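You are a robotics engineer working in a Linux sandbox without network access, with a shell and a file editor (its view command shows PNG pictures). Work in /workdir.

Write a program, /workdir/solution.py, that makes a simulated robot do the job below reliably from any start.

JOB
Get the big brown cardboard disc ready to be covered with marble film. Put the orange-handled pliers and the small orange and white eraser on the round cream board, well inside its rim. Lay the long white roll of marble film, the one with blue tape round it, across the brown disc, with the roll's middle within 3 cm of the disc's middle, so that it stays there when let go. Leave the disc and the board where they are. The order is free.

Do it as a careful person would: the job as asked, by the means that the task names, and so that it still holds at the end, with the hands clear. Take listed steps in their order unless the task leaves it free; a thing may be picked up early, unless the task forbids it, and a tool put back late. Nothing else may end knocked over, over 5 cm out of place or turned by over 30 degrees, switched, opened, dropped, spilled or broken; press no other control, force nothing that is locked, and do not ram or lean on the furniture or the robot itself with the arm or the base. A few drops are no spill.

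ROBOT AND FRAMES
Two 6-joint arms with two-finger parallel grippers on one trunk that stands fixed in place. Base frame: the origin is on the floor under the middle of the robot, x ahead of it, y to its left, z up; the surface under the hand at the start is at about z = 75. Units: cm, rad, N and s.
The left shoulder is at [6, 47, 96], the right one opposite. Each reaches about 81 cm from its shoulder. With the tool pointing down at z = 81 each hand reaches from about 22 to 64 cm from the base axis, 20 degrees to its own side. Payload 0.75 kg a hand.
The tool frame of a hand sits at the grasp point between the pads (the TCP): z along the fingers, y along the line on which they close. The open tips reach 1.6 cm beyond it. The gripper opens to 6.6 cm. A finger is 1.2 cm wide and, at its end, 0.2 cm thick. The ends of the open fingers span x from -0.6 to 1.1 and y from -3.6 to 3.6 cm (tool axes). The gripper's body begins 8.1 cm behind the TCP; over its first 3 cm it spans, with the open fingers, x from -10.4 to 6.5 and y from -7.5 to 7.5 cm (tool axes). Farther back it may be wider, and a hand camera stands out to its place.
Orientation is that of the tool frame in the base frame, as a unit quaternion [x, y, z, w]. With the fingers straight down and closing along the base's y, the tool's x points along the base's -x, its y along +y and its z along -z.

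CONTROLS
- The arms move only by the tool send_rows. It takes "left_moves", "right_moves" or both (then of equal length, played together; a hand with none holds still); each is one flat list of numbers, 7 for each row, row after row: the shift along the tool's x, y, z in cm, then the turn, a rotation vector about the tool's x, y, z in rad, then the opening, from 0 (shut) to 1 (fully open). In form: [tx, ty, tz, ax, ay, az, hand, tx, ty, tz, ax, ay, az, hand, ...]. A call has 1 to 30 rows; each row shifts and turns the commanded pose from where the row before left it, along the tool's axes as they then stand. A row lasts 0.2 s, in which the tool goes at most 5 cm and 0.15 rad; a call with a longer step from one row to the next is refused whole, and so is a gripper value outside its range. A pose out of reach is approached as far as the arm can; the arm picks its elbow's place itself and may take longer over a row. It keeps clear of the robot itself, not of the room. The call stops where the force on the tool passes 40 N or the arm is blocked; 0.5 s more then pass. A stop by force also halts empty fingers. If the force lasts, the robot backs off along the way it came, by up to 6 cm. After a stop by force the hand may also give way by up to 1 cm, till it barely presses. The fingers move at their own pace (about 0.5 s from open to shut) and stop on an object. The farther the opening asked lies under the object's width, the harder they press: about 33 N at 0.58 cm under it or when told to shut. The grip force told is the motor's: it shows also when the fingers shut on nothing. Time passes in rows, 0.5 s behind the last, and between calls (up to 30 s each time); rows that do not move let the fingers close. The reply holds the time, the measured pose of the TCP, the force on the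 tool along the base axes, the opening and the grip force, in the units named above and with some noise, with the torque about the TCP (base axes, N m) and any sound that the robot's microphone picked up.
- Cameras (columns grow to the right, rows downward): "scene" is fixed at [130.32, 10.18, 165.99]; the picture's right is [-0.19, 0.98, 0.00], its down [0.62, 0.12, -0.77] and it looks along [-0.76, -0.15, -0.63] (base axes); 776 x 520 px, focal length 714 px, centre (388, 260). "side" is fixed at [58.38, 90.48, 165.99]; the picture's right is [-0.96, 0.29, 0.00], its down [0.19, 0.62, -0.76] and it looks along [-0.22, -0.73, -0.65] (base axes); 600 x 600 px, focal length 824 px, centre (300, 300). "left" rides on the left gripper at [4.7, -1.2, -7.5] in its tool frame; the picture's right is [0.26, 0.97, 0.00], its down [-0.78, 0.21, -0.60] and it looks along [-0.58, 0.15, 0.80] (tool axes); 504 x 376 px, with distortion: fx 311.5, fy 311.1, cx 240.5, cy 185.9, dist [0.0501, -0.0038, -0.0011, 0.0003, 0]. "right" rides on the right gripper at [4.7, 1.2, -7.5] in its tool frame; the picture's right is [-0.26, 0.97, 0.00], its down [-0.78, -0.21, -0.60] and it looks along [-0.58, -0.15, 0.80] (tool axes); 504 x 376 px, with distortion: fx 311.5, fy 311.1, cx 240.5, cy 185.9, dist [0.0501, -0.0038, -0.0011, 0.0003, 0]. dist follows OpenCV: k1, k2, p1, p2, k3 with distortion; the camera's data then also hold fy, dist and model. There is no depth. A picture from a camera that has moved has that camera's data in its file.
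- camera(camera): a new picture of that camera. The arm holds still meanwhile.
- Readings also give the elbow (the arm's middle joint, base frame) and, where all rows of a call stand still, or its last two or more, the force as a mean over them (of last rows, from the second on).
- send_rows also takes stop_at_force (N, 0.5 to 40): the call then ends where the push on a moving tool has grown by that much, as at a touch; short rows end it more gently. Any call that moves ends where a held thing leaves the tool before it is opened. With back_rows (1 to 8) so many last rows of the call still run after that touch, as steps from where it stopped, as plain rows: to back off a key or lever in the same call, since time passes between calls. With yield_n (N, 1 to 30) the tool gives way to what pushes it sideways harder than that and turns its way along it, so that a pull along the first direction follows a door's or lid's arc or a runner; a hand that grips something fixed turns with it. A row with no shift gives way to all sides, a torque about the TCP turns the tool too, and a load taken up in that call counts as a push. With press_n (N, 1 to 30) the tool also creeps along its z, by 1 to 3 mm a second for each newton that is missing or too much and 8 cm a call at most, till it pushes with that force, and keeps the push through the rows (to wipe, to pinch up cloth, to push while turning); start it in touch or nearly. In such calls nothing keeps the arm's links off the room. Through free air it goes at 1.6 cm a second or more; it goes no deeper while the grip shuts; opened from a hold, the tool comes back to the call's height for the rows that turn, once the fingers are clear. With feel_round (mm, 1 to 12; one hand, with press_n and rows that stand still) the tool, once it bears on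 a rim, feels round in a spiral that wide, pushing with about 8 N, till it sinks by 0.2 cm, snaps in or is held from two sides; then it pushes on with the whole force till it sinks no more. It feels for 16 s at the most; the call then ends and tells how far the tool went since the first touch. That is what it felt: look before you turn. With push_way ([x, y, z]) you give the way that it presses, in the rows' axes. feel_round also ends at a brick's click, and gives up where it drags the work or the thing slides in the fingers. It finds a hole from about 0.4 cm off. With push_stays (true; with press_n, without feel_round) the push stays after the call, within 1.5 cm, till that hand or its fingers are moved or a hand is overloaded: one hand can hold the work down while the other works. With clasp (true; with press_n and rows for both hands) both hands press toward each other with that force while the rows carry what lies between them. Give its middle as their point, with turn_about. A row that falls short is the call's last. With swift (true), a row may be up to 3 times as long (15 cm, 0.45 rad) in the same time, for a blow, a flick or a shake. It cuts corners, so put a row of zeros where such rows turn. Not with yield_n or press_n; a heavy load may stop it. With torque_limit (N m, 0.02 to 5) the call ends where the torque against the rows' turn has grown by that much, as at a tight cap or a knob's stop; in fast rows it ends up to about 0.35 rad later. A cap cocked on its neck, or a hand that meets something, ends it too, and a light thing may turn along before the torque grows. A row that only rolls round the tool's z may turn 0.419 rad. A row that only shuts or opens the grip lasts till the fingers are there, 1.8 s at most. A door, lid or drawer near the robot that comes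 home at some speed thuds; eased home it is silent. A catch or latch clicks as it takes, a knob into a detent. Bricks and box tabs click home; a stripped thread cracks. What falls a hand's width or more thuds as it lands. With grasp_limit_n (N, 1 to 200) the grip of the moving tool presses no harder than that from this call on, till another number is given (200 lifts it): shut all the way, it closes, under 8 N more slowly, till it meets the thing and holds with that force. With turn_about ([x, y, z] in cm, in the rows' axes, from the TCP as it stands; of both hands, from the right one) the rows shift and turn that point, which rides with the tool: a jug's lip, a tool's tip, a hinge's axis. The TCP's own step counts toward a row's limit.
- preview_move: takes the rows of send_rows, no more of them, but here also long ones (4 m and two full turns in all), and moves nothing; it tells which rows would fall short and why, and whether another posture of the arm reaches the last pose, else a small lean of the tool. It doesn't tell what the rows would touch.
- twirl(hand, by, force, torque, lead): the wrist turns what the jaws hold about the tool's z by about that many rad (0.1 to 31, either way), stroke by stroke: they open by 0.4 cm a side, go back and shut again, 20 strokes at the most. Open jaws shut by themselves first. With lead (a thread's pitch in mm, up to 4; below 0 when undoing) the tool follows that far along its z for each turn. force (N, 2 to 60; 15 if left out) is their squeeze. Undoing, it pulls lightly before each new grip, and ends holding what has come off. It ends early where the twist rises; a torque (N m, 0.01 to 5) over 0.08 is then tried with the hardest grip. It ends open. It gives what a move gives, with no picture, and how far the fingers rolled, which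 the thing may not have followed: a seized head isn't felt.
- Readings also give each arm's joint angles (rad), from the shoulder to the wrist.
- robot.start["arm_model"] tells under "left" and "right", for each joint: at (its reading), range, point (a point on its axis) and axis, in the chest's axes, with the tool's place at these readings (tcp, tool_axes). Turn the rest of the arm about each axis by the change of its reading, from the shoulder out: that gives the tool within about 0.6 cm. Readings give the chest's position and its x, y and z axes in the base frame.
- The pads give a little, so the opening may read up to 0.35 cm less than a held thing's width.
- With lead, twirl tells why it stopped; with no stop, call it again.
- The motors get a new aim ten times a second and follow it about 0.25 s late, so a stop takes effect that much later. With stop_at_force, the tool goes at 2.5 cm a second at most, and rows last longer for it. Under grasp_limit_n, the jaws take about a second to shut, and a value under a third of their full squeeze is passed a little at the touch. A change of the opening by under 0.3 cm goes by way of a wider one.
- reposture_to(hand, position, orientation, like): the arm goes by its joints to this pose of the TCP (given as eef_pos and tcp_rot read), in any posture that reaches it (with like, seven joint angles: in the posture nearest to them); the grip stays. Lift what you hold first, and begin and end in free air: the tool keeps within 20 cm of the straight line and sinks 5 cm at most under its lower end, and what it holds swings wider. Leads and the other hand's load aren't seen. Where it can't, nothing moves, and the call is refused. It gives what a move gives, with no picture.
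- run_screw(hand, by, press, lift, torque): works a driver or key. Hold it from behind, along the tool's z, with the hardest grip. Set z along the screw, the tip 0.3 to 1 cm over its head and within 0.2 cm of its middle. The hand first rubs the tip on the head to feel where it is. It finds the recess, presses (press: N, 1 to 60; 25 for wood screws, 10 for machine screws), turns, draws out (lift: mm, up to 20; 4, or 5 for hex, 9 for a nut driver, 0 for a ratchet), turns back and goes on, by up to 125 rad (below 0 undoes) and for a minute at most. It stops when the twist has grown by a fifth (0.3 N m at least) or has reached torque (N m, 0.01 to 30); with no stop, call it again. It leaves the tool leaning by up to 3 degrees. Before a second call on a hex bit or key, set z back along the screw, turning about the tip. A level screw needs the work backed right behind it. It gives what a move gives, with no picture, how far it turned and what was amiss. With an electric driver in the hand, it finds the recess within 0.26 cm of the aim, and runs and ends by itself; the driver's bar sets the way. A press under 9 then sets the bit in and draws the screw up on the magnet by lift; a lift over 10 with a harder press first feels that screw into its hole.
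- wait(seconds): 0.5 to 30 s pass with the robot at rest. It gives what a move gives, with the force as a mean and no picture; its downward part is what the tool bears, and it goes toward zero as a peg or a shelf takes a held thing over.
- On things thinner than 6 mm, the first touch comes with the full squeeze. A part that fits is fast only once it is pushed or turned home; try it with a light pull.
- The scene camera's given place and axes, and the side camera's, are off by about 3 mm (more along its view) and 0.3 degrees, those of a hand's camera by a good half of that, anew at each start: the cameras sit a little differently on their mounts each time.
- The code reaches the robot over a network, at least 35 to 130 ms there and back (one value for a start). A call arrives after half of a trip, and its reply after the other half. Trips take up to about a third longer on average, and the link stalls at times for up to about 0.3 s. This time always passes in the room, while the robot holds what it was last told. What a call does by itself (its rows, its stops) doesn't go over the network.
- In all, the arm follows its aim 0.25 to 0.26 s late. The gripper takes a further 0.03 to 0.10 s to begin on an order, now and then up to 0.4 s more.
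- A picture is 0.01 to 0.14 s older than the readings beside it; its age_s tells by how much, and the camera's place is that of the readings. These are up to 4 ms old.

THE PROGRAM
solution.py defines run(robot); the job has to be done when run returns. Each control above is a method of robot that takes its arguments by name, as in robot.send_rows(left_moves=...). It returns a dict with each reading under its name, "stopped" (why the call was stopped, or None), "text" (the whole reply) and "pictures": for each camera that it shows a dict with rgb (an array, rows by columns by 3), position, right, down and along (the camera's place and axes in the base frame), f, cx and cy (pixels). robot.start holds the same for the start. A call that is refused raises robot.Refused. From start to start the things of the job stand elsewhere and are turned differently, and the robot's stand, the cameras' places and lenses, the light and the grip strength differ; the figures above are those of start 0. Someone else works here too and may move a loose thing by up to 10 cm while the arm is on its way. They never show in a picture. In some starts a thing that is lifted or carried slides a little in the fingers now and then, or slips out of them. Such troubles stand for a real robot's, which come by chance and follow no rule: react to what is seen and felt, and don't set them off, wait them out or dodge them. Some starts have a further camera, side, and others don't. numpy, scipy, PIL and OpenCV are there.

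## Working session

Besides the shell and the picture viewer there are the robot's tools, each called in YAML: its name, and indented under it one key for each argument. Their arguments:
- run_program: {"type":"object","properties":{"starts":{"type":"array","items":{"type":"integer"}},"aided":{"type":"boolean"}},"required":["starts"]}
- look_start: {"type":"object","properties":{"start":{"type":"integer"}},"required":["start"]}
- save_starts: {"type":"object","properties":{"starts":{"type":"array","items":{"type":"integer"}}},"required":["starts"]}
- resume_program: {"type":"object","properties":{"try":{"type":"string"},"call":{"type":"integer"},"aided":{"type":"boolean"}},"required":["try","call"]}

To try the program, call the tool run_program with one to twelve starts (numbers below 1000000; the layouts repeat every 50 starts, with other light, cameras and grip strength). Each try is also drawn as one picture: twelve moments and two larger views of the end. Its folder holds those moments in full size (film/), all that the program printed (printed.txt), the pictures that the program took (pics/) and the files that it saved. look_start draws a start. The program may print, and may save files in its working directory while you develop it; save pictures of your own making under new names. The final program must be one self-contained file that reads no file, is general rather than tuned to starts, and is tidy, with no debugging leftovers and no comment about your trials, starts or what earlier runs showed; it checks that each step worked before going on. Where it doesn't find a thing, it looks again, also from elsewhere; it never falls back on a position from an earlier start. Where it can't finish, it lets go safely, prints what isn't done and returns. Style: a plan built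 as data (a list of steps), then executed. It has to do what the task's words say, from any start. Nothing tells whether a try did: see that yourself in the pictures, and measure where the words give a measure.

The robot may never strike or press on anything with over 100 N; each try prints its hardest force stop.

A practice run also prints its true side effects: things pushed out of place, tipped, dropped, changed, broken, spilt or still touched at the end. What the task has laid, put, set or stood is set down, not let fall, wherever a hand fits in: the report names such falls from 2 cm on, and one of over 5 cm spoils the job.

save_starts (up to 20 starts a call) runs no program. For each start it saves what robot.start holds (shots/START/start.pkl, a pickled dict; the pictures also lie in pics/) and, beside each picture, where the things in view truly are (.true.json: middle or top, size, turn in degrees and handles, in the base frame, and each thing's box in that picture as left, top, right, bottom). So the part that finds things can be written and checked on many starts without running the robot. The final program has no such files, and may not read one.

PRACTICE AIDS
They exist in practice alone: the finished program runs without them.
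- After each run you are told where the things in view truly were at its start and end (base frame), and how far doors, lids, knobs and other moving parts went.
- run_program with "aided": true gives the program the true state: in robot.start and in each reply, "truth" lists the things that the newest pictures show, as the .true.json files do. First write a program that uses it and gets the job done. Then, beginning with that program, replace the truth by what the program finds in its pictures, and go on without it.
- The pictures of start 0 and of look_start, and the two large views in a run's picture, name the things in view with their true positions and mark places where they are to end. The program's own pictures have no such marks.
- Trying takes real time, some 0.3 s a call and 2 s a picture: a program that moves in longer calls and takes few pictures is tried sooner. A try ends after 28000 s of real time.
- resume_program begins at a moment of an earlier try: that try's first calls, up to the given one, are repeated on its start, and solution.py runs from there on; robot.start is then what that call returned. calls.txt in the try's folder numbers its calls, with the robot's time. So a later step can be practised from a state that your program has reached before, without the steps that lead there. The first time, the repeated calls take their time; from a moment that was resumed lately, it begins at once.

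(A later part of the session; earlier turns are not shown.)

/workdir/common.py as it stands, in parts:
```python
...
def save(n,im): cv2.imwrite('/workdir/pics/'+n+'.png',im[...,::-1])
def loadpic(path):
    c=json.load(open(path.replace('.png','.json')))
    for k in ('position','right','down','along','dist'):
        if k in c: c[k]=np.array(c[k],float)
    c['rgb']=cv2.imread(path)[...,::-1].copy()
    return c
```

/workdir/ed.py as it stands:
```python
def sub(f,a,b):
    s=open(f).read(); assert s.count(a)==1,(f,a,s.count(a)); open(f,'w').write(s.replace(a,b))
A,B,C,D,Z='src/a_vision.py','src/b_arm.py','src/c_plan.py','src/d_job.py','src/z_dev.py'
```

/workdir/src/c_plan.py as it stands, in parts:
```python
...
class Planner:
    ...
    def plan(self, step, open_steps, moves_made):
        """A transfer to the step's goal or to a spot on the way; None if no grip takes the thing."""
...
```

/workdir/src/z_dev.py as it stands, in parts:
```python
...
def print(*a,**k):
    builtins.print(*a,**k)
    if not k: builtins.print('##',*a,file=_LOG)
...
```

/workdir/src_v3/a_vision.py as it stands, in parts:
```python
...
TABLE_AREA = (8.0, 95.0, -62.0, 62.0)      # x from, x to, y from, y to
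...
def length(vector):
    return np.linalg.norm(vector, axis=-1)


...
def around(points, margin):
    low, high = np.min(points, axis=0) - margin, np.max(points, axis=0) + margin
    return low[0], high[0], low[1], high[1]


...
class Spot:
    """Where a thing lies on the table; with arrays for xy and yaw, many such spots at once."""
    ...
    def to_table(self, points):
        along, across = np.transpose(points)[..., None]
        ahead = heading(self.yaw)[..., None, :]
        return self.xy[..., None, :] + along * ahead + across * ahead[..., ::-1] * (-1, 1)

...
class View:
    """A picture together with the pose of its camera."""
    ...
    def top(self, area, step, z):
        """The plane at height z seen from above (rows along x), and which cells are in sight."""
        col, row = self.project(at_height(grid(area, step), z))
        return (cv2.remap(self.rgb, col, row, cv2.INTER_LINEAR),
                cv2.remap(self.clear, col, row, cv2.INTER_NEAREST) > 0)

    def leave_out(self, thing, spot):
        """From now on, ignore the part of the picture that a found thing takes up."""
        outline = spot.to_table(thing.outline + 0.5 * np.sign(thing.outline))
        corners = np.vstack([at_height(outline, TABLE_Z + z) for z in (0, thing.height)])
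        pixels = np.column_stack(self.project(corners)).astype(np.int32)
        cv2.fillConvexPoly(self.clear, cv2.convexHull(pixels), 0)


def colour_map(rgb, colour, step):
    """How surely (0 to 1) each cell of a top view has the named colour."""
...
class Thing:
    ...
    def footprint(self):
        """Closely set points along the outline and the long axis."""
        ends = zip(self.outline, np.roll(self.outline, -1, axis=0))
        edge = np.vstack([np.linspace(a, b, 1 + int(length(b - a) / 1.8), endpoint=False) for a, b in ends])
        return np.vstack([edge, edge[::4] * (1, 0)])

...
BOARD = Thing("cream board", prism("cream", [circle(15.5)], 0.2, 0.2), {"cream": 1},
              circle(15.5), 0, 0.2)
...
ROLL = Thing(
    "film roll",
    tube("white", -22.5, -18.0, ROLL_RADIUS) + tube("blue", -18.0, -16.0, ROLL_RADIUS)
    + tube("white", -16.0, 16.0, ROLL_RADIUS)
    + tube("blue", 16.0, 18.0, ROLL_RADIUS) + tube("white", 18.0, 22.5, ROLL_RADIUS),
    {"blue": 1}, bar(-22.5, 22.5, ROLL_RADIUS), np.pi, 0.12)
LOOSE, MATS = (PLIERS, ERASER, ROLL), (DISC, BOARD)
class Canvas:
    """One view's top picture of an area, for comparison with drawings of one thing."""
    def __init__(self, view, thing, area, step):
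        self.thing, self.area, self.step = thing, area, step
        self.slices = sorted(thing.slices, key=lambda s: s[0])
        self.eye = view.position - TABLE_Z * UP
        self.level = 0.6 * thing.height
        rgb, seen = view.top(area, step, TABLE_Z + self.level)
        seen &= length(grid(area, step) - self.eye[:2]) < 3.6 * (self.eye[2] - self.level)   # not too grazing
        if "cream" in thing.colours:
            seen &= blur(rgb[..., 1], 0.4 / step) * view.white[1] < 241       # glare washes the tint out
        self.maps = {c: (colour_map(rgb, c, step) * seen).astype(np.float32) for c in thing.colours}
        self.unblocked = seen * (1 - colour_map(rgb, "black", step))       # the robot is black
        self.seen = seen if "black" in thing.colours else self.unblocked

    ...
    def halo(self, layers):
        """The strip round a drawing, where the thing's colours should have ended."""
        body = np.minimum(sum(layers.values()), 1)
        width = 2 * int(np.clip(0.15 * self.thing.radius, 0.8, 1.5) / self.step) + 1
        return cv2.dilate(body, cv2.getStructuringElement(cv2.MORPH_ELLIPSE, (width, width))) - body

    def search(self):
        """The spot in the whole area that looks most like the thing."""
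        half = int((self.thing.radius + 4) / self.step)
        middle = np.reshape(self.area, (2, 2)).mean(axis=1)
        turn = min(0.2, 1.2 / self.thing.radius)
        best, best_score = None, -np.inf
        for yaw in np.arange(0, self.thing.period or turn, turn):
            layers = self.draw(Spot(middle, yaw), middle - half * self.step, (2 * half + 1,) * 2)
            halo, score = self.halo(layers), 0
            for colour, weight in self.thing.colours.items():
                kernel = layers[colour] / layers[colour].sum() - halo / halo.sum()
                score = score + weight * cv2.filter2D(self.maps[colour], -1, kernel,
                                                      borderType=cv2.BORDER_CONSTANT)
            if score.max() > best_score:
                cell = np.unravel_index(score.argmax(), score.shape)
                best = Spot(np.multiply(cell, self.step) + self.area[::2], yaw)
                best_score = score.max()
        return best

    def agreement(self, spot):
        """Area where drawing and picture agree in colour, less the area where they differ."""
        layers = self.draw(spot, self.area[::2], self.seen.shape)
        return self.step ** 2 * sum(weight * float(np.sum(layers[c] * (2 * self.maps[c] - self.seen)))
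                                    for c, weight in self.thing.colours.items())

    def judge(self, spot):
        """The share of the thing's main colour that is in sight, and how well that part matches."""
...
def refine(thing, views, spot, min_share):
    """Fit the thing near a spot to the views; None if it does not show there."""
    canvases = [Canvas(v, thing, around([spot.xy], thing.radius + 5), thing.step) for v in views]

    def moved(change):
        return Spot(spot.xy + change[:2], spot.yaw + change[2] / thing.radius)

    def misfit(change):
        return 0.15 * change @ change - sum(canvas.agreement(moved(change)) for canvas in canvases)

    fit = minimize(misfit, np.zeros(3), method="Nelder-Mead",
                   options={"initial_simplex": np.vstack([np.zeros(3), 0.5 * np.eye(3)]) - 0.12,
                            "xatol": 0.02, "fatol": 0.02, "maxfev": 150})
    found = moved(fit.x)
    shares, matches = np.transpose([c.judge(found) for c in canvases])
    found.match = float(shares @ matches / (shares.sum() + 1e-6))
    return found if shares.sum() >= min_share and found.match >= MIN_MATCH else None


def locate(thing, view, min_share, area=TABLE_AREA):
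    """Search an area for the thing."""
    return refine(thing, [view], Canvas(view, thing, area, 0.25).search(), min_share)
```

View /workdir/runs/018_start60/film.png

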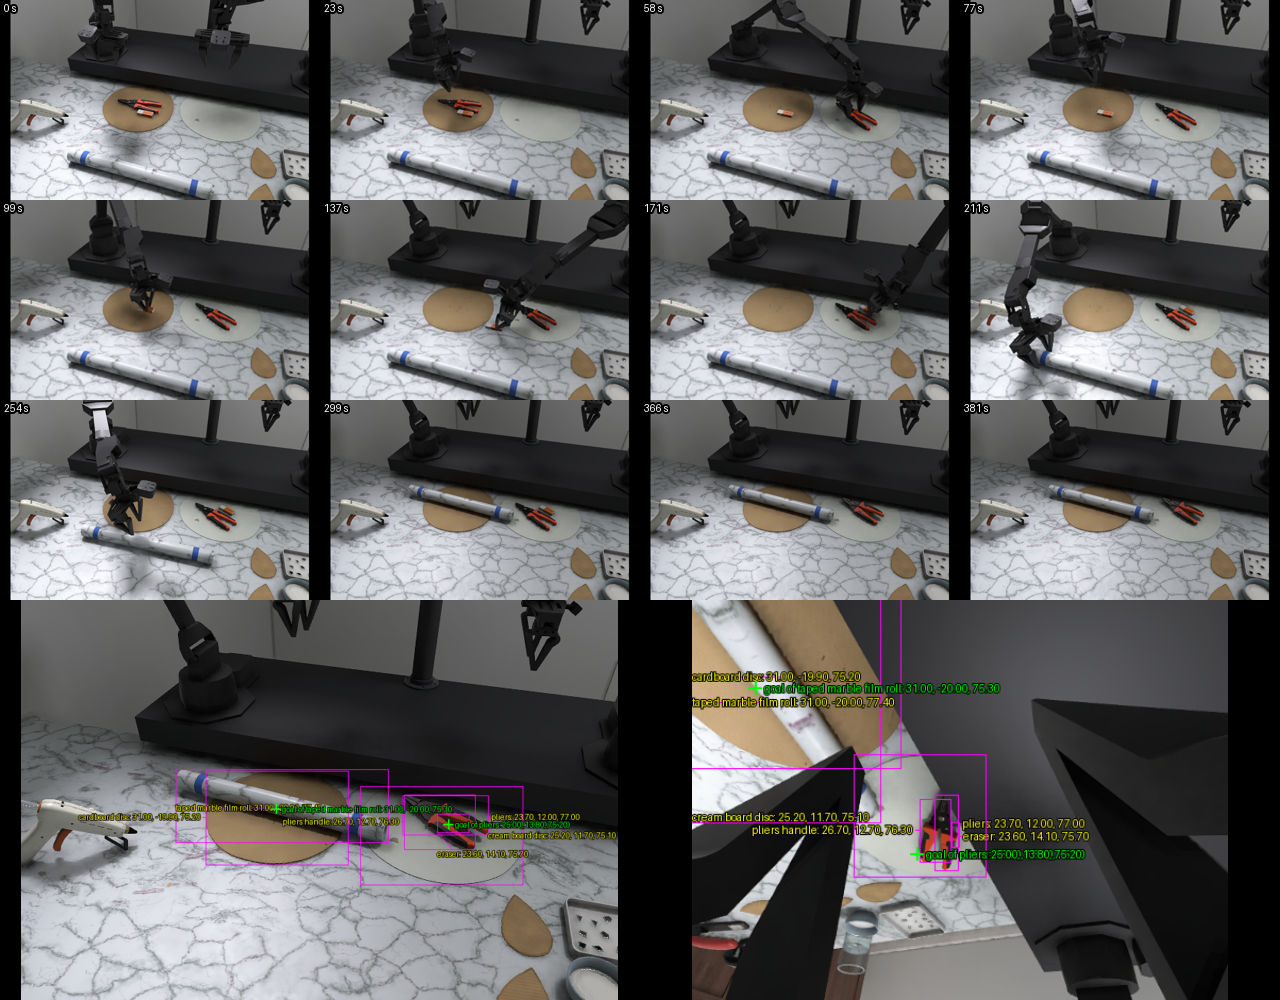

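View /workdir/runs/018_start130/film.png

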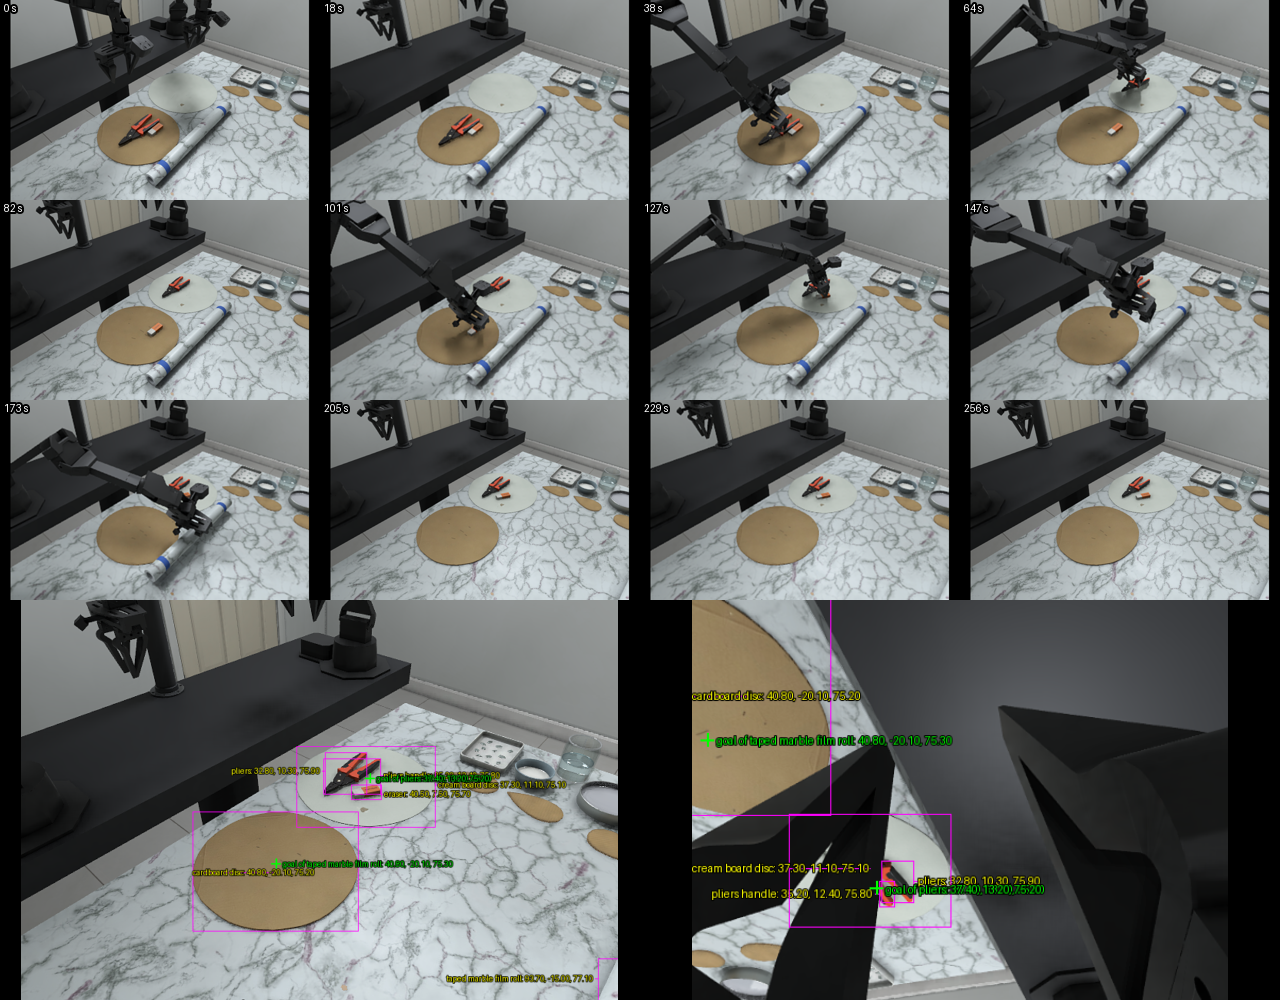

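```bash
cd /workdir && cat > t_slips.py <<'E'
import glob,re
for f in sorted(glob.glob('runs/*/log.txt')):
    L=open(f).read().split('\n'); plan=''
    for i,l in enumerate(L):
        if l.startswith('plan'): plan=l; what=L[i+1]
        if ('left the tool' in l or 'slipped' in l) and plan and 'film roll' in what:
            row=re.search(r'row (\d+)',l); nxt=next((x for x in L[i+1:] if x.strip().startswith('m ')),'')
            sv=next((x for x in L[i:] if x.startswith('survey')),''); m=re.search(r'film ro \([^|]*',sv)
            print(f.split('/')[1],plan[5:150],'\n      row',row and row.group(1),'hand',re.search(r'\[[^\]]*\]',nxt).group(0) if nxt else None,nxt[-9:],'->',m and m.group(0))
E
python3 t_slips.py; grep -h "^plan" -A1 runs/01[2378]_*/log.txt | grep -B1 "film roll" | grep ^plan | awk '{print $2,$4,$8,$10}' | sort | uniq -c | sort -rn | head -30; cat runs/018_start130/calls.txt | head -3; ls runs/018_start130/film
```

```text
007_start0 right along 0.0 flip 0 lean 29 bank -9 lift 1.9 cost 5.1 (58.3, -11.4) at 89 deg (44.8, -4.5) at 89 deg (34.2, -15.4) at 88 deg 
      row 5 hand [ 58.95 -10.89  84.03] ] gap 0.0 -> film ro (59.5, -11.2) at 90 deg m0.85 
010_start3 right along 0.0 flip 0 lean 29 bank -8 lift 1.9 (55.0, -7.8) at 90 deg (42.2, -7.3) at 89 deg (31.5, -14.4) at 88 deg 
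      row 14 hand [44.09 -6.89 83.95] ] gap 0.0 -> film ro (47.1, -7.3) at 90 deg m0.89 
012_start66 right along -18 flip 0 lean 29 bank -8 lift 2.7 (61.4, -4.3) at 90 deg (58.6, -7.3) at 90 deg (55.8, -10.2) at 90 deg 
      row 5 hand [ 58.82 -25.18  83.74] ] gap 0.0 -> film ro (65.1, -5.8) at 89 deg m0.82 
012_start67 right along 0.0 flip 0 lean 20 bank 0 lift 2.7 (51.1, -12.6) at 80 deg (40.8, -15.9) at 78 deg (30.6, -19.2) at 76 deg 
      row 13 hand [ 41.59 -14.99  84.1 ] ] gap 0.0 -> film ro (42.6, -14.3) at 80 deg m0.86 
012_start67 right along 0.0 flip 0 lean 29 bank 0 lift 2.7 (42.6, -14.3) at 80 deg (36.1, -16.8) at 80 deg (29.7, -19.2) at 76 deg 
      row 9 hand [ 36.92 -15.69  84.15] ] gap 0.0 -> film ro (37.0, -16.0) at 78 deg m0.85 
013_start88 right along 0.0 flip 0 lean 29 bank -8 lift 2.7 (57.8, -8.6) at 90 deg (44.5, -13.7) at 85 deg (31.2, -18.8) at 80 deg 
      row 7 hand [55.51 -9.13 84.48] ] gap 0.0 -> film ro (58.7, -8.6) at 90 deg m0.85 
013_start88 right along 0.0 flip 0 lean 20 bank -15 lift 2.7 (58.7, -8.6) at 90 deg (44.9, -13.7) at 80 deg (31.2, -18.9) at 80 deg 
      row 12 hand [ 52.03 -10.87  84.7 ] ] gap 0.0 -> None
016_start83 right along 0.0 flip 0 lean 20 bank 0 lift 2.7 (47.8, -8.0) at 90 deg (39.1, -13.6) at 87 deg (30.5, -19.3) at 84 deg 
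      row 5 hand [46.88 -8.08 84.3 ]  gap 3.46 -> film ro (49.1, -8.4) at 90 deg m0.83 
017_start52 right along 0.0 flip 0 lean 20 bank 0 lift 2.7 (50.6, -9.5) at 91 deg (40.9, -14.5) at 89 deg (31.2, -19.5) at 88 deg 
      row 13 hand [ 41.25 -13.9   83.98]  gap 3.45 -> film ro (42.0, -14.3) at 90 deg m0.86 
017_start54 right along 0.0 flip 0 lean 20 bank 0 lift 3.7 (51.9, -12.7) at 79 deg (42.6, -20.5) at 75 deg (30.5, -20.7) at 72 deg 
      row 11 hand [ 46.67 -16.93  85.14]  gap 3.48 -> film ro (51.6, -14.6) at 78 deg m0.86 
018_start130 right along 0.0 flip 0 lean 29 bank -8 lift 2.7 (58.6, -9.6) at 90 deg (49.6, -14.9) at 85 deg (40.7, -20.2) at 80 deg 
      row 14 hand [ 50.03 -14.41  84.28]  gap 3.47 -> film ro (93.8, -15.0) at 88 deg m0.80
     13 right 0.0 29 -8
      9 right 0.0 20 0
      6 right 0.0 29 0
      4 right 0.0 29 -15
      4 right -18 20 -8
      4 left 0.0 29 8
      3 right 0.0 10 0
      3 right -18 29 -8
      3 right -13 20 -8
      2 right 0.0 20 -8
      2 right 0.0 20 -15
      2 right 0.0 0 0
      2 right -18 29 -15
      2 right -13 29 -8
      2 left 13 20 8
      2 left 0.0 29 0
      1 right -18 29 0
      1 right -18 20 0
      1 right -18 20 -15
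      1 right -18 10 -8
      1 left 0.0 29 15
1 3.7 s send_rows
2 6.5 s send_rows
3 6.6 s camera
00_0s.png
01_18s.png
02_38s.png
03_64s.png
04_82s.png
05_101s.png
06_127s.png
07_147s.png
08_173s.png
09_205s.png
10_229s.png
11_256s.png
```

```bash
cd /workdir && cat > src/x_watch.py <<'E'


def run(robot):
    st=robot.start
    print(st['text'][:900])
    shots=[]
    for k in range(14):
        r=robot.camera(camera='scene'); shots.append((r['time'],r['pictures']['scene'],r['right_finger_gap'],r['right_eef_pos']))
        if k==0: robot.camera(camera='right')
        if k>5: time.sleep(0.5)
    for t,p,g,e in shots:
        print('%.2f'%t,g,e,locate(ROLL,View(p),0.2))
import time
E
cat src/a_vision.py src/x_watch.py > solution.py
```

```text
(no output)
```

resume_program:
  try: "018_start130"
  call: 124

```text
start 130: the program crashed; ended at 178 s after 1 calls; force stops 0; side effects: none; picture: runs/019_start130/film.png
truly, at the start (base frame, cm): eraser middle [45.3, -15.5, 75.9], turned -90.0 degrees; cream board top [37.4, 13.2, 75.2], turned -89.0 degrees; pliers middle [40.1, -20.0, 76.0], turned -90.0 degrees; taped marble film roll middle [58.5, -9.6, 77.1], turned -90.0 degrees; brown cardboard disc top [41.0, -20.0, 75.3], turned -90.0 degrees; pliers handle middle [42.5, -17.9, 76.0], turned to -0.0 degrees (shut 0.0, open 22.0); cream board disc middle [37.3, 11.1, 75.1], turned -89.0 degrees; cardboard disc middle [41.0, -20.0, 75.2], turned -90.0 degrees; plain cardboard petal middle [55.4, 27.5, 75.1], turned -76.0 degrees; mirror tray middle [54.0, 41.2, 75.9], turned -87.0 degrees; mirror piece middle [56.7, 41.2, 75.5], turned -4.0 degrees; glue gun stand middle [59.3, -44.3, 76.6], turned to -0.0 degrees (shut 0.0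, open 135.0); plain cardboard petal middle [69.4, 27.8, 75.1], turned -98.0 degrees; paste dish middle [65.5, 36.7, 76.6], turned -90.0 degrees; glue gun switch middle [62.5, -52.8, 83.9], slid to -0.0 (shut 0.0, open 0.9); glue gun middle [63.1, -50.4, 77.8], turned 124.0 degrees
truly, at the end (base frame, cm): eraser middle [40.5, 7.5, 75.7], turned -120.0 degrees; cream board top [37.4, 13.2, 75.2], turned -89.0 degrees; pliers middle [32.8, 10.3, 75.9], turned -88.0 degrees; taped marble film roll middle [73.7, -14.3, 77.1], turned -92.0 degrees; brown cardboard disc top [40.8, -20.1, 75.3], turned -90.0 degrees; cardboard disc middle [40.8, -20.1, 75.2], turned -90.0 degrees; cream board disc middle [37.3, 11.1, 75.1], turned -89.0 degrees; pliers handle middle [35.2, 12.4, 75.8], turned to 0.0 degrees (shut 0.0, open 22.0); glue gun stand middle [59.3, -44.3, 76.6], turned to -0.0 degrees (shut 0.0, open 135.0); glue gun middle [63.1, -50.4, 77.8], turned 124.0 degrees; plain cardboard petal middle [55.4, 27.5, 75.1], turned -76.0 degrees
truly, parts that move: pliers handle turns from 0 (shut) to 22 (open) degrees: -0 at the start, -0 to -0 on the way, 0 at the end; glue gun stand turns from 0 (shut) to 135 (open) degrees: -0 at the start, -0 to -0 on the way, -0 at the end; glue gun switch slides from 0 (shut) to 9 (open) mm: -0 at the start, -0 to -0 on the way, -0 at the end
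time: 177.9
left_eef_pos: [8.61, 22.67, 104.3]
left_tcp_rot: [0.688, 0.724, 0.038, 0.012]
left_ft_force: [-0.5, -0.2, -0.2]
left_ft_torque: [-0.01, 0.0, 0.02]
left_finger_gap: 6.61
left_grasp_force: 0.0
left_joint angles: [1.524, -0.354, 0.0, 1.991, -0.072, 1.541, 0.007]
left_elbow: [5.89, 51.53, 126.39]
right_eef_pos: [50.11, -14.61, 81.59]
right_tcp_rot: [-0.64, 0.718, 0.132, 0.24]
right_ft_force: [-8.5, -2.9, 0.5]
right_ft_torque: [-0.06, -0.4, -0.15]
right_finger_gap: 3.5
right_grasp_force: 0.0
right_joint angles: [0.506, 0.63, 0.0, 1.59, 0.672, 0.595, -1.452]
right_elbow: [25.85, -36.01, 116.76]
right joints allow a turn about the tool's z of: [4.538, -1.571]
chest position: [0.02, -0.01, 95.99]
chest axes: [[1.0, 0.0, 0.0], [0.0, 1.0, 0.0], [0.0, 0.0, 1.0]]
stopped in row 14 (right hand): the held thing left the tool; the commanded pose is now the measured one
Traceback (most recent call last):
  File "solution.py", line 429, in run
    r=robot.camera(camera='scene'); shots.append((r['time'],r['pictures']['scene'],r['right_finger_gap'],r['right_eef_pos']))
                                                  ~^^^^^^^^
KeyError: 'time'
```

```bash
cd /workdir && cat > src/x_watch.py <<'E'


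def run(robot):
    shots=[]
    for k in range(10):
        r=robot.camera(camera='scene'); shots.append((r['text'][:60],r['pictures']['scene']))
    for t,p in shots:
        print(repr(t),locate(ROLL,View(p),0.2))
E
cat src/a_vision.py src/x_watch.py > solution.py
```

```text
(no output)
```

resume_program:
  try: "018_start130"
  call: 124

```text
start 130: the program ran to its end; ended at 179 s after 10 calls; force stops 0; side effects: none; picture: runs/020_start130/film.png
truly, at the start (base frame, cm): eraser middle [45.3, -15.5, 75.9], turned -90.0 degrees; cream board top [37.4, 13.2, 75.2], turned -89.0 degrees; pliers middle [40.1, -20.0, 76.0], turned -90.0 degrees; taped marble film roll middle [58.5, -9.6, 77.1], turned -90.0 degrees; brown cardboard disc top [41.0, -20.0, 75.3], turned -90.0 degrees; pliers handle middle [42.5, -17.9, 76.0], turned to -0.0 degrees (shut 0.0, open 22.0); cream board disc middle [37.3, 11.1, 75.1], turned -89.0 degrees; cardboard disc middle [41.0, -20.0, 75.2], turned -90.0 degrees; plain cardboard petal middle [55.4, 27.5, 75.1], turned -76.0 degrees; mirror tray middle [54.0, 41.2, 75.9], turned -87.0 degrees; mirror piece middle [56.7, 41.2, 75.5], turned -4.0 degrees; glue gun stand middle [59.3, -44.3, 76.6], turned to -0.0 degrees (shut 0.0, open 135.0); plain cardboard petal middle [69.4, 27.8, 75.1], turned -98.0 degrees; paste dish middle [65.5, 36.7, 76.6], turned -90.0 degrees; glue gun switch middle [62.5, -52.8, 83.9], slid to -0.0 (shut 0.0, open 0.9); glue gun middle [63.1, -50.4, 77.8], turned 124.0 degrees
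truly, at the end (base frame, cm): eraser middle [40.5, 7.5, 75.7], turned -120.0 degrees; cream board top [37.4, 13.2, 75.2], turned -89.0 degrees; pliers middle [32.8, 10.3, 75.9], turned -88.0 degrees; taped marble film roll middle [83.0, -15.3, 77.1], turned -94.0 degrees; brown cardboard disc top [40.8, -20.1, 75.3], turned -90.0 degrees; cardboard disc middle [40.8, -20.1, 75.2], turned -90.0 degrees; cream board disc middle [37.3, 11.1, 75.1], turned -89.0 degrees; pliers handle middle [35.2, 12.4, 75.8], turned to 0.0 degrees (shut 0.0, open 22.0); glue gun stand middle [59.3, -44.3, 76.6], turned to -0.0 degrees (shut 0.0, open 135.0); glue gun middle [63.1, -50.4, 77.8], turned 124.0 degrees; plain cardboard petal middle [55.4, 27.5, 75.1], turned -76.0 degrees
truly, parts that move: pliers handle turns from 0 (shut) to 22 (open) degrees: -0 at the start, -0 to -0 on the way, 0 at the end; glue gun stand turns from 0 (shut) to 135 (open) degrees: -0 at the start, -0 to -0 on the way, -0 at the end; glue gun switch slides from 0 (shut) to 9 (open) mm: -0 at the start, -0 to -0 on the way, -0 at the end
'taken' (70.7, -14.5) at 86 deg
'taken' (75.3, -14.6) at 97 deg
'taken' (76.8, -14.7) at 97 deg
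'taken' (77.5, -14.7) at 97 deg
'taken' (79.1, -14.8) at 98 deg
'taken' (80.1, -14.9) at 97 deg
'taken' (81.5, -15.0) at 97 deg
'taken' (83.0, -15.0) at 98 deg
'taken' None
'taken' (85.1, -15.2) at 98 deg
```

```bash
cd /workdir && cat common.py; ls runs/018_start60/pics | grep scene | grep png; grep ^survey runs/018_start60/log.txt | sed 's/.*cream/cream/' ; grep -h ^survey runs/01[278]_*/log.txt | grep -o "cream b[^|]*" | awk '{print $NF}' | sort | uniq -c | head -30
```

```text
import pickle, json, glob, numpy as np, os, cv2
def load(s):
    st=pickle.load(open(f'/workdir/shots/{s}/start.pkl','rb'))
    T={}
    for f in glob.glob(f'/workdir/shots/{s}/pics/*.true.json'):
        for t in json.load(open(f))['things']: T[t['name']]=t
    return st,T
def project(c,P):
    d=np.asarray(P,float)-c['position']
    z=d@c['along']; x=d@c['right']/z; y=d@c['down']/z
    if 'dist' in c:
        k1,k2,p1,p2,k3=c['dist']; r=x*x+y*y; g=1+k1*r+k2*r*r+k3*r**3
        x,y=x*g+2*p1*x*y+p2*(r+2*x*x), y*g+p1*(r+2*y*y)+2*p2*x*y
    return np.stack([c['cx']+c['f']*x,c['cy']+c.get('fy',c['f'])*y],-1)
def top(c,x0,x1,y0,y1,z,res):
    X,Y=np.meshgrid(np.arange(x0,x1,res),np.arange(y0,y1,res),indexing='ij')
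    uv=project(c,np.stack([X,Y,X*0+z],-1)).astype(np.float32)
    return cv2.remap(c['rgb'],uv[...,0]-.5,uv[...,1]-.5,cv2.INTER_CUBIC)
def save(n,im): cv2.imwrite('/workdir/pics/'+n+'.png',im[...,::-1])
def loadpic(path):
    c=json.load(open(path.replace('.png','.json')))
    for k in ('position','right','down','along','dist'):
        if k in c: c[k]=np.array(c[k],float)
    c['rgb']=cv2.imread(path)[...,::-1].copy()
    return c
000_scene.png
004_scene.png
057_scene.png
107_scene.png
161_scene.png
169_scene.png
173_scene.png
211_scene.png
217_scene.png
221_scene.png
257_scene.png
302_scene.png
307_scene.png
312_scene.png
317_scene.png
cream b (26.1, 12.2) at 2 deg m0.75
cream b (26.2, 12.3) at -0 deg m0.77
cream b (26.1, 12.3) at 1 deg m0.74
cream b (26.1, 12.4) at -1 deg m0.74
cream b (26.1, 12.4) at -1 deg m0.76
cream b (26.1, 15.6) at 17 deg m0.57
cream b (26.2, 12.6) at 2 deg m0.67
cream b (26.2, 12.5) at 6 deg m0.70
cream b (26.1, 12.6) at 11 deg m0.69
cream b (26.1, 12.6) at 3 deg m0.66
      1 m0.57
      1 m0.66
      1 m0.67
      1 m0.69
      1 m0.70
      2 m0.74
      1 m0.75
      1 m0.76
      1 m0.77
      1 m0.80
      2 m0.81
      6 m0.82
      2 m0.83
      5 m0.84
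      3 m0.85
      2 m0.86
     14 m0.87
      9 m0.88
     14 m0.89
     23 m0.90
     32 m0.91
     34 m0.92
     23 m0.93
      9 m0.94
      4 m0.95
      7 m0.96
      7 m0.97
      2 m0.98
      3 m0.99
```

```bash
cd /workdir && cat > t_board.py <<'E'
import sys
exec(open('src/a_vision.py').read())
from common import loadpic,save
rows=[]
for n in ('004','221','257'):
    v=View(loadpic(f'runs/018_start60/pics/{n}_scene.png')); P={}
    for t in LOOSE: P[t]=locate(t,v,0.5)
    for t in LOOSE: v.leave_out(t,P[t])
    area=(8,48,-12,36)
    c=Canvas(v,BOARD,area,0.125)
    rgb=v.top(area,0.125,75.1)[0]
    sp=locate(BOARD,v,0.15); sp2=refine(BOARD,[v],Spot(np.array([26.1,12.3])),0.15); print(n,sp,sp.match,sp2,sp2.match,c.judge(Spot(np.array([26.1,12.3]))))
    a=np.uint8(np.clip(rgb*200,0,255)); b=np.uint8(np.dstack([c.maps['cream']*255]*2+[(1-c.seen)*255]))
    for im in (a,b): cv2.polylines(im,[np.int32((sp.to_table(BOARD.outline)-area[::2])[:,::-1]*8)],True,(255,0,0),1)
    rows.append(np.vstack([a,b]))
save('board',np.hstack(rows))
E
python3 t_board.py
```

```text
004 (26.1, 12.2) at 2 deg 0.7490764856338501 (26.1, 12.3) at -1 deg 0.7415686249732971 (np.float32(0.7219207), np.float32(0.7323435))
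221 (25.8, 15.6) at 33 deg 0.6265380382537842 (26.0, 12.3) at -1 deg 0.8213618397712708 (np.float32(0.4760015), np.float32(0.8069133))
257 (26.0, 15.7) at 22 deg 0.5665944814682007 (26.0, 12.4) at -0 deg 0.7287309169769287 (np.float32(0.382856), np.float32(0.72111726))
```

View /workdir/pics/board.png

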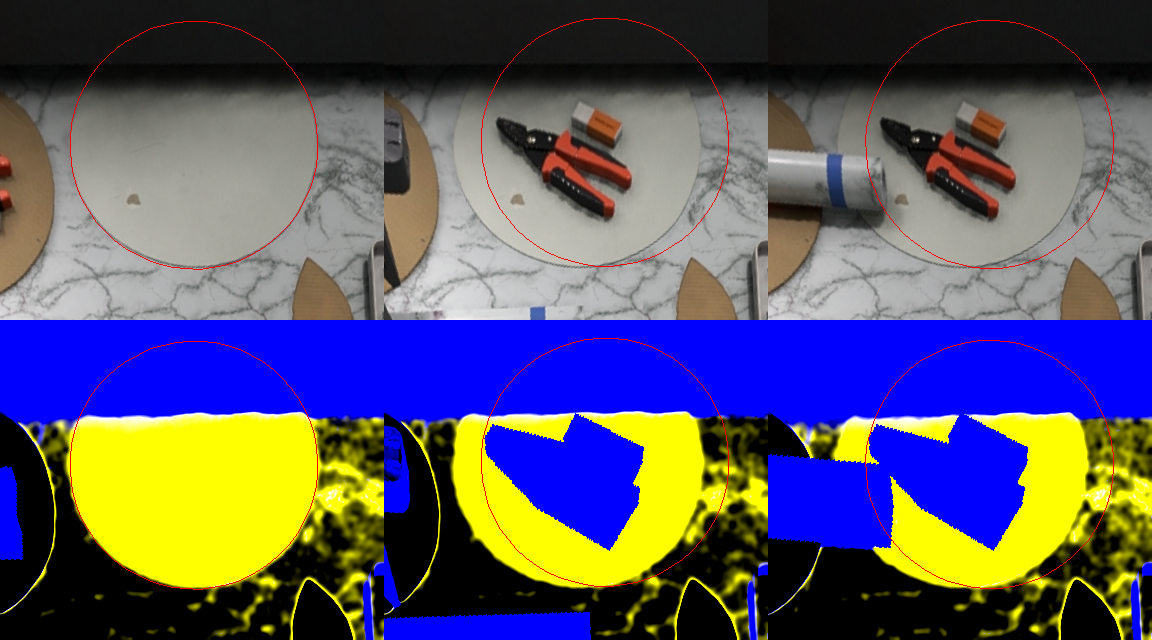

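```bash
cd /workdir && cp -r src src_v4 && python3 - <<'E'
from ed import *
sub(A,'''        best, best_score = None, -np.inf
        for yaw in''','''        best, best_score = None, -np.inf
        doubt = 0.5 * (1 - self.seen) * (self.thing in MATS)        # a mat may well go on where it is covered
        for yaw in''')
sub(A,'''cv2.filter2D(self.maps[colour], -1, kernel,
                                                      borderType=cv2.BORDER_CONSTANT)''','''cv2.filter2D(self.maps[colour] + doubt, -1, kernel,
                                                      borderType=cv2.BORDER_CONSTANT)''')
sub(A,'''    fit = minimize(misfit, np.zeros(3), method="Nelder-Mead",
                   options={"initial_simplex": np.vstack([np.zeros(3), 0.5 * np.eye(3)]) - 0.12,
                            "xatol": 0.02, "fatol": 0.02, "maxfev": 150})
    found = moved(fit.x)
''','''    change, simplex = np.zeros(3), np.vstack([np.zeros(3), 0.5 * np.eye(3)]) - 0.12
    for _ in range(4):
        options = {"initial_simplex": change + simplex, "xatol": 0.02, "fatol": 0.02, "maxfev": 150}
        change, before = minimize(misfit, change, method="Nelder-Mead", options=options).x, change
        if length(change - before) < 1.0:
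            break
    found = moved(change)
''')
sub(A,'''        return Spot(spot.xy + change[:2], spot.yaw + change[2] / thing.radius)''','''        return Spot(spot.xy + change[:2], spot.yaw + (thing.period > 0) * change[2] / thing.radius)''')
sub(A,'''        """Closely set points along the outline and the long axis."""''','''        """Closely set points on the outline and within it."""''')
sub(A,'''np.vstack([edge, edge[::4] * (1, 0)])''','''np.vstack([edge, edge[1::3] * (1, 0.4)])''')
E
cat > t_reg.py <<'E'
import sys,glob,re,json
from common import loadpic
from multiprocessing import Pool
N={};O={}
exec(open('src/a_vision.py').read(),N); exec(open('src_v4/a_vision.py').read(),O)
import numpy as np
def find(M,pic):
    v=M['View'](pic); P={}
    for g,ms in ((M['LOOSE'],0.6),(M['MATS'],0.15)):
        for t in g:
            s=M['locate'](t,v,ms)
            if s: P[t]=s
        for t in g:
            if t in P: v.leave_out(t,P[t])
    return {t.name:s for t,s in P.items()}
def one(f):
    p=loadpic(f); a,b=find(O,p),find(N,p); out=[]
    for k in set(a)|set(b):
        if k not in a or k not in b or np.linalg.norm(a[k].xy-b[k].xy)>0.4:
            out.append('%s old %s %s new %s %s'%(k,a.get(k),k in a and '%.2f'%a[k].match,b.get(k),k in b and '%.2f'%b[k].match))
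    return f,out
if __name__=='__main__':
    F=[]
    for d in sorted(glob.glob('runs/01[2378]_*')):
        s=sorted(glob.glob(d+'/pics/*_scene.png')); F+=[s[0],s[len(s)//2],s[-1]]
    F.append('runs/018_start60/pics/257_scene.png')
    with Pool(2) as p:
        for f,o in p.imap(one,F):
            if o: print(f,o,flush=True)
    print(len(F))
E
python3 t_board.py; timeout 570 python3 t_reg.py
```

```text
004 (26.1, 12.2) at 0 deg 0.7446069121360779 (26.1, 12.4) at 0 deg 0.7365831732749939 (np.float32(0.7219207), np.float32(0.7323435))
runs/012_start64/pics/325_scene.png ['cream board old (33.4, 18.0) at -0 deg 0.82 new (26.0, -55.3) at 0 deg 0.55']
runs/012_start80/pics/115_scene.png ['film roll old None False new (58.7, -9.3) at 90 deg 0.88']
runs/017_start51/pics/176_scene.png ['cream board old None False new (26.7, 14.3) at 0 deg 0.89']
runs/017_start52/pics/214_scene.png ['cream board old None False new (18.2, -48.4) at 0 deg 0.50']
runs/018_start130/pics/127_scene.png ['cream board old None False new (37.4, 11.1) at 0 deg 0.69']
runs/018_start60/pics/211_scene.png ['cream board old (26.3, 16.2) at 41 deg 0.63 new (18.0, -56.2) at 0 deg 0.50']
runs/018_start60/pics/317_scene.png ['cream board old (25.8, 16.7) at 31 deg 0.58 new (18.3, -58.9) at 0 deg 0.58']
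runs/018_start60/pics/257_scene.png ['cream board old (26.0, 15.7) at 22 deg 0.57 new (18.3, -56.4) at 0 deg 0.55']
133Traceback (most recent call last):
  File "/workdir/t_board.py", line 12, in <module>
    sp=locate(BOARD,v,0.15); sp2=refine(BOARD,[v],Spot(np.array([26.1,12.3])),0.15); print(n,sp,sp.match,sp2,sp2.match,c.judge(Spot(np.array([26.1,12.3]))))
                                                                                                ^^^^^^^^
AttributeError: 'NoneType' object has no attribute 'match'
```

```bash
cd /workdir && python3 - <<'E'
from ed import *
sub(A,'''        doubt = 0.5 * (1 - self.seen) * (self.thing in MATS)        # a mat may well go on where it is covered
''','')
sub(A,'self.maps[colour] + doubt','self.maps[colour]')
E
python3 t_board.py; timeout 560 python3 t_reg.py
```

```text
004 (26.1, 12.2) at 0 deg 0.7446069121360779 (26.1, 12.4) at 0 deg 0.7365831732749939 (np.float32(0.7219207), np.float32(0.7323435))
221 (26.0, 14.2) at 0 deg 0.6611856818199158 (26.1, 12.4) at 0 deg 0.8109389543533325 (np.float32(0.4760015), np.float32(0.8069133))
257 (25.8, 15.7) at 0 deg 0.551954984664917 (26.1, 12.4) at 0 deg 0.7351592183113098 (np.float32(0.382856), np.float32(0.72111726))
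runs/012_start80/pics/115_scene.png ['film roll old None False new (58.7, -9.3) at 90 deg 0.88']
runs/018_start60/pics/211_scene.png ['cream board old (26.3, 16.2) at 41 deg 0.63 new (25.8, 15.9) at 0 deg 0.60']
133
```

```bash
cd /workdir && cat > t_board2.py <<'E'
exec(open('src/a_vision.py').read())
from common import loadpic,save
ims=[]
for n in ('221','257'):
    v=View(loadpic(f'runs/018_start60/pics/{n}_scene.png')); P={}
    for t in LOOSE: P[t]=locate(t,v,0.5)
    for t in LOOSE: v.leave_out(t,P[t])
    s=Canvas(v,BOARD,TABLE_AREA,0.25).search(); print('search',s)
    for mid in (s.xy,np.array([26.1,12.3])):
        c=Canvas(v,BOARD,around([mid],20.5),0.2)
        print([round(c.agreement(Spot(np.array([26.0,y])))) for y in range(10,22)])
        ims.append(np.uint8(np.dstack([c.maps['cream']*255]*2+[(1-c.seen)*255]))[:204,:204])
save('board',cv2.resize(np.hstack(ims),None,fx=1.5,fy=1.5))
E
python3 t_board2.py
```

```text
search (27.2, 30.0) at 0 deg
[171, 193, 215, 221, 217, 211, 205, 193, 178, 165, 153, 139]
[296, 338, 379, 370, 345, 317, 290, 261, 233, 209, 187, 169]
search (27.5, 29.8) at 0 deg
[172, 195, 217, 225, 227, 228, 224, 218, 213, 207, 200, 194]
[266, 294, 322, 323, 314, 304, 290, 276, 261, 244, 223, 206]
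```

```bash
cd /workdir && python3 - <<'E'
from ed import *
sub(A,'''            halo, score = self.halo(layers), 0
            for colour, weight in self.thing.colours.items():
                kernel = layers[colour] / layers[colour].sum() - halo / halo.sum()
                score = score + weight * cv2.filter2D(self.maps[colour], -1, kernel,
                                                      borderType=cv2.BORDER_CONSTANT)
''','''            halo = self.halo(layers)
            score = sum(weight * (self.mean_under(layers[colour], colour) - self.mean_under(halo, colour))
                        for colour, weight in self.thing.colours.items())
''')
sub(A,'''    def search(self):''','''    def mean_under(self, stencil, colour):
        """For each place of a stencil, how much of what is in sight under it has the colour."""
        coloured, seen = (cv2.filter2D(image, -1, stencil / stencil.sum(), borderType=cv2.BORDER_CONSTANT)
                          for image in (self.maps[colour], self.seen))
        return coloured / (seen + 0.25)

    def search(self):''')
sub(A,'''seen * (1 - colour_map(rgb, "black", step))       # the robot is black
        self.seen = seen if''','''seen * (1 - colour_map(rgb, "black", step))       # the robot is black
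        self.seen = np.float32(seen) if''')
E
python3 t_board2.py; python3 t_board.py; python3 - <<'E'
import time
exec(open('/workdir/src/a_vision.py').read())
import sys; sys.path.insert(0,'/workdir')
from common import loadpic
v=View(loadpic('/workdir/runs/018_start60/pics/257_scene.png'))
for t in LOOSE+MATS:
    t0=time.time(); s=locate(t,v,0.2); print(t.name,s,time.time()-t0)
E
```

```text
search (27.0, 30.0) at 0 deg
[171, 193, 216, 221, 217, 211, 204, 193, 178, 165, 153, 139]
[296, 338, 379, 370, 345, 317, 290, 261, 233, 209, 187, 169]
search (27.0, 30.0) at 0 deg
[169, 192, 214, 223, 224, 225, 222, 216, 211, 205, 198, 192]
[266, 294, 322, 323, 314, 304, 290, 276, 261, 244, 223, 206]
004 (26.1, 12.3) at 0 deg 0.7433589696884155 (26.1, 12.4) at 0 deg 0.7365831732749939 (np.float32(0.7219207), np.float32(0.7323435))
221 (25.9, 12.8) at 0 deg 0.7177049517631531 (26.1, 12.4) at 0 deg 0.8109389543533325 (np.float32(0.4760015), np.float32(0.8069133))
257 (26.0, 15.8) at 0 deg 0.5607688426971436 (26.1, 12.4) at 0 deg 0.7351592183113098 (np.float32(0.382856), np.float32(0.72111726))
pliers (28.8, 9.7) at 60 deg 3.1703174114227295
eraser (25.1, 15.5) at 61 deg 0.9223484992980957
film roll (31.8, -19.5) at 85 deg 1.6859889030456543
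brown disc (32.2, -18.9) at 0 deg 0.04927253723144531
cream board None 0.062482595443725586
```

```bash
cd /workdir && timeout 575 python3 t_reg.py
```

```text
runs/012_start64/pics/325_scene.png ['cream board old (33.4, 18.0) at -0 deg 0.82 new (26.2, -54.6) at 0 deg 0.56']
runs/012_start75/pics/000_scene.png ['film roll old (57.7, -7.5) at 90 deg 0.81 new None False']
runs/012_start75/pics/117_scene.png ['film roll old (57.7, -7.5) at 90 deg 0.82 new None False']
runs/012_start80/pics/115_scene.png ['film roll old None False new (58.7, -9.3) at 90 deg 0.89']
runs/013_start59/pics/118_scene.png ['eraser old (23.5, 20.6) at 48 deg 0.98 new (23.6, 20.1) at 142 deg 0.76']
runs/013_start59/pics/166_scene.png ['eraser old (23.5, 20.6) at 47 deg 0.98 new (23.8, 20.2) at 141 deg 0.77']
runs/013_start61/pics/131_scene.png ['film roll old (59.6, 4.3) at 90 deg 0.83 new None False']
runs/013_start74/pics/194_scene.png ['cream board old None False new (33.1, 11.4) at 0 deg 0.86']
runs/013_start82/pics/000_scene.png ['eraser old (35.5, -4.6) at 88 deg 0.82 new None False']
runs/013_start82/pics/213_scene.png ['film roll old (29.4, -12.8) at 93 deg 0.74 new None False']
runs/013_start85/pics/000_scene.png ['film roll old (51.7, 3.0) at 90 deg 0.81 new None False']
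runs/013_start85/pics/154_scene.png ['film roll old (51.7, 3.1) at 90 deg 0.81 new None False']
runs/013_start87/pics/124_scene.png ['eraser old None False new (51.0, -43.3) at 33 deg 0.51']
runs/017_start51/pics/176_scene.png ['cream board old None False new (26.7, 14.3) at 0 deg 0.88', 'eraser old (25.2, 16.7) at 63 deg 0.97 new (25.4, 16.2) at 161 deg 0.78']
runs/017_start51/pics/271_scene.png ['cream board old None False new (26.7, 14.2) at 0 deg 0.89']
runs/017_start52/pics/214_scene.png ['cream board old None False new (27.1, 13.6) at 0 deg 0.87']
runs/017_start52/pics/303_scene.png ['cream board old None False new (27.1, 13.7) at 0 deg 0.92']
runs/018_start130/pics/127_scene.png ['cream board old None False new (37.4, 11.1) at 0 deg 0.69']
runs/018_start60/pics/211_scene.png ['cream board old (26.3, 16.2) at 41 deg 0.63 new (25.9, 15.8) at 0 deg 0.61']
runs/018_start60/pics/317_scene.png ['cream board old (25.8, 16.7) at 31 deg 0.58 new (18.1, -58.9) at 0 deg 0.57']
133
```

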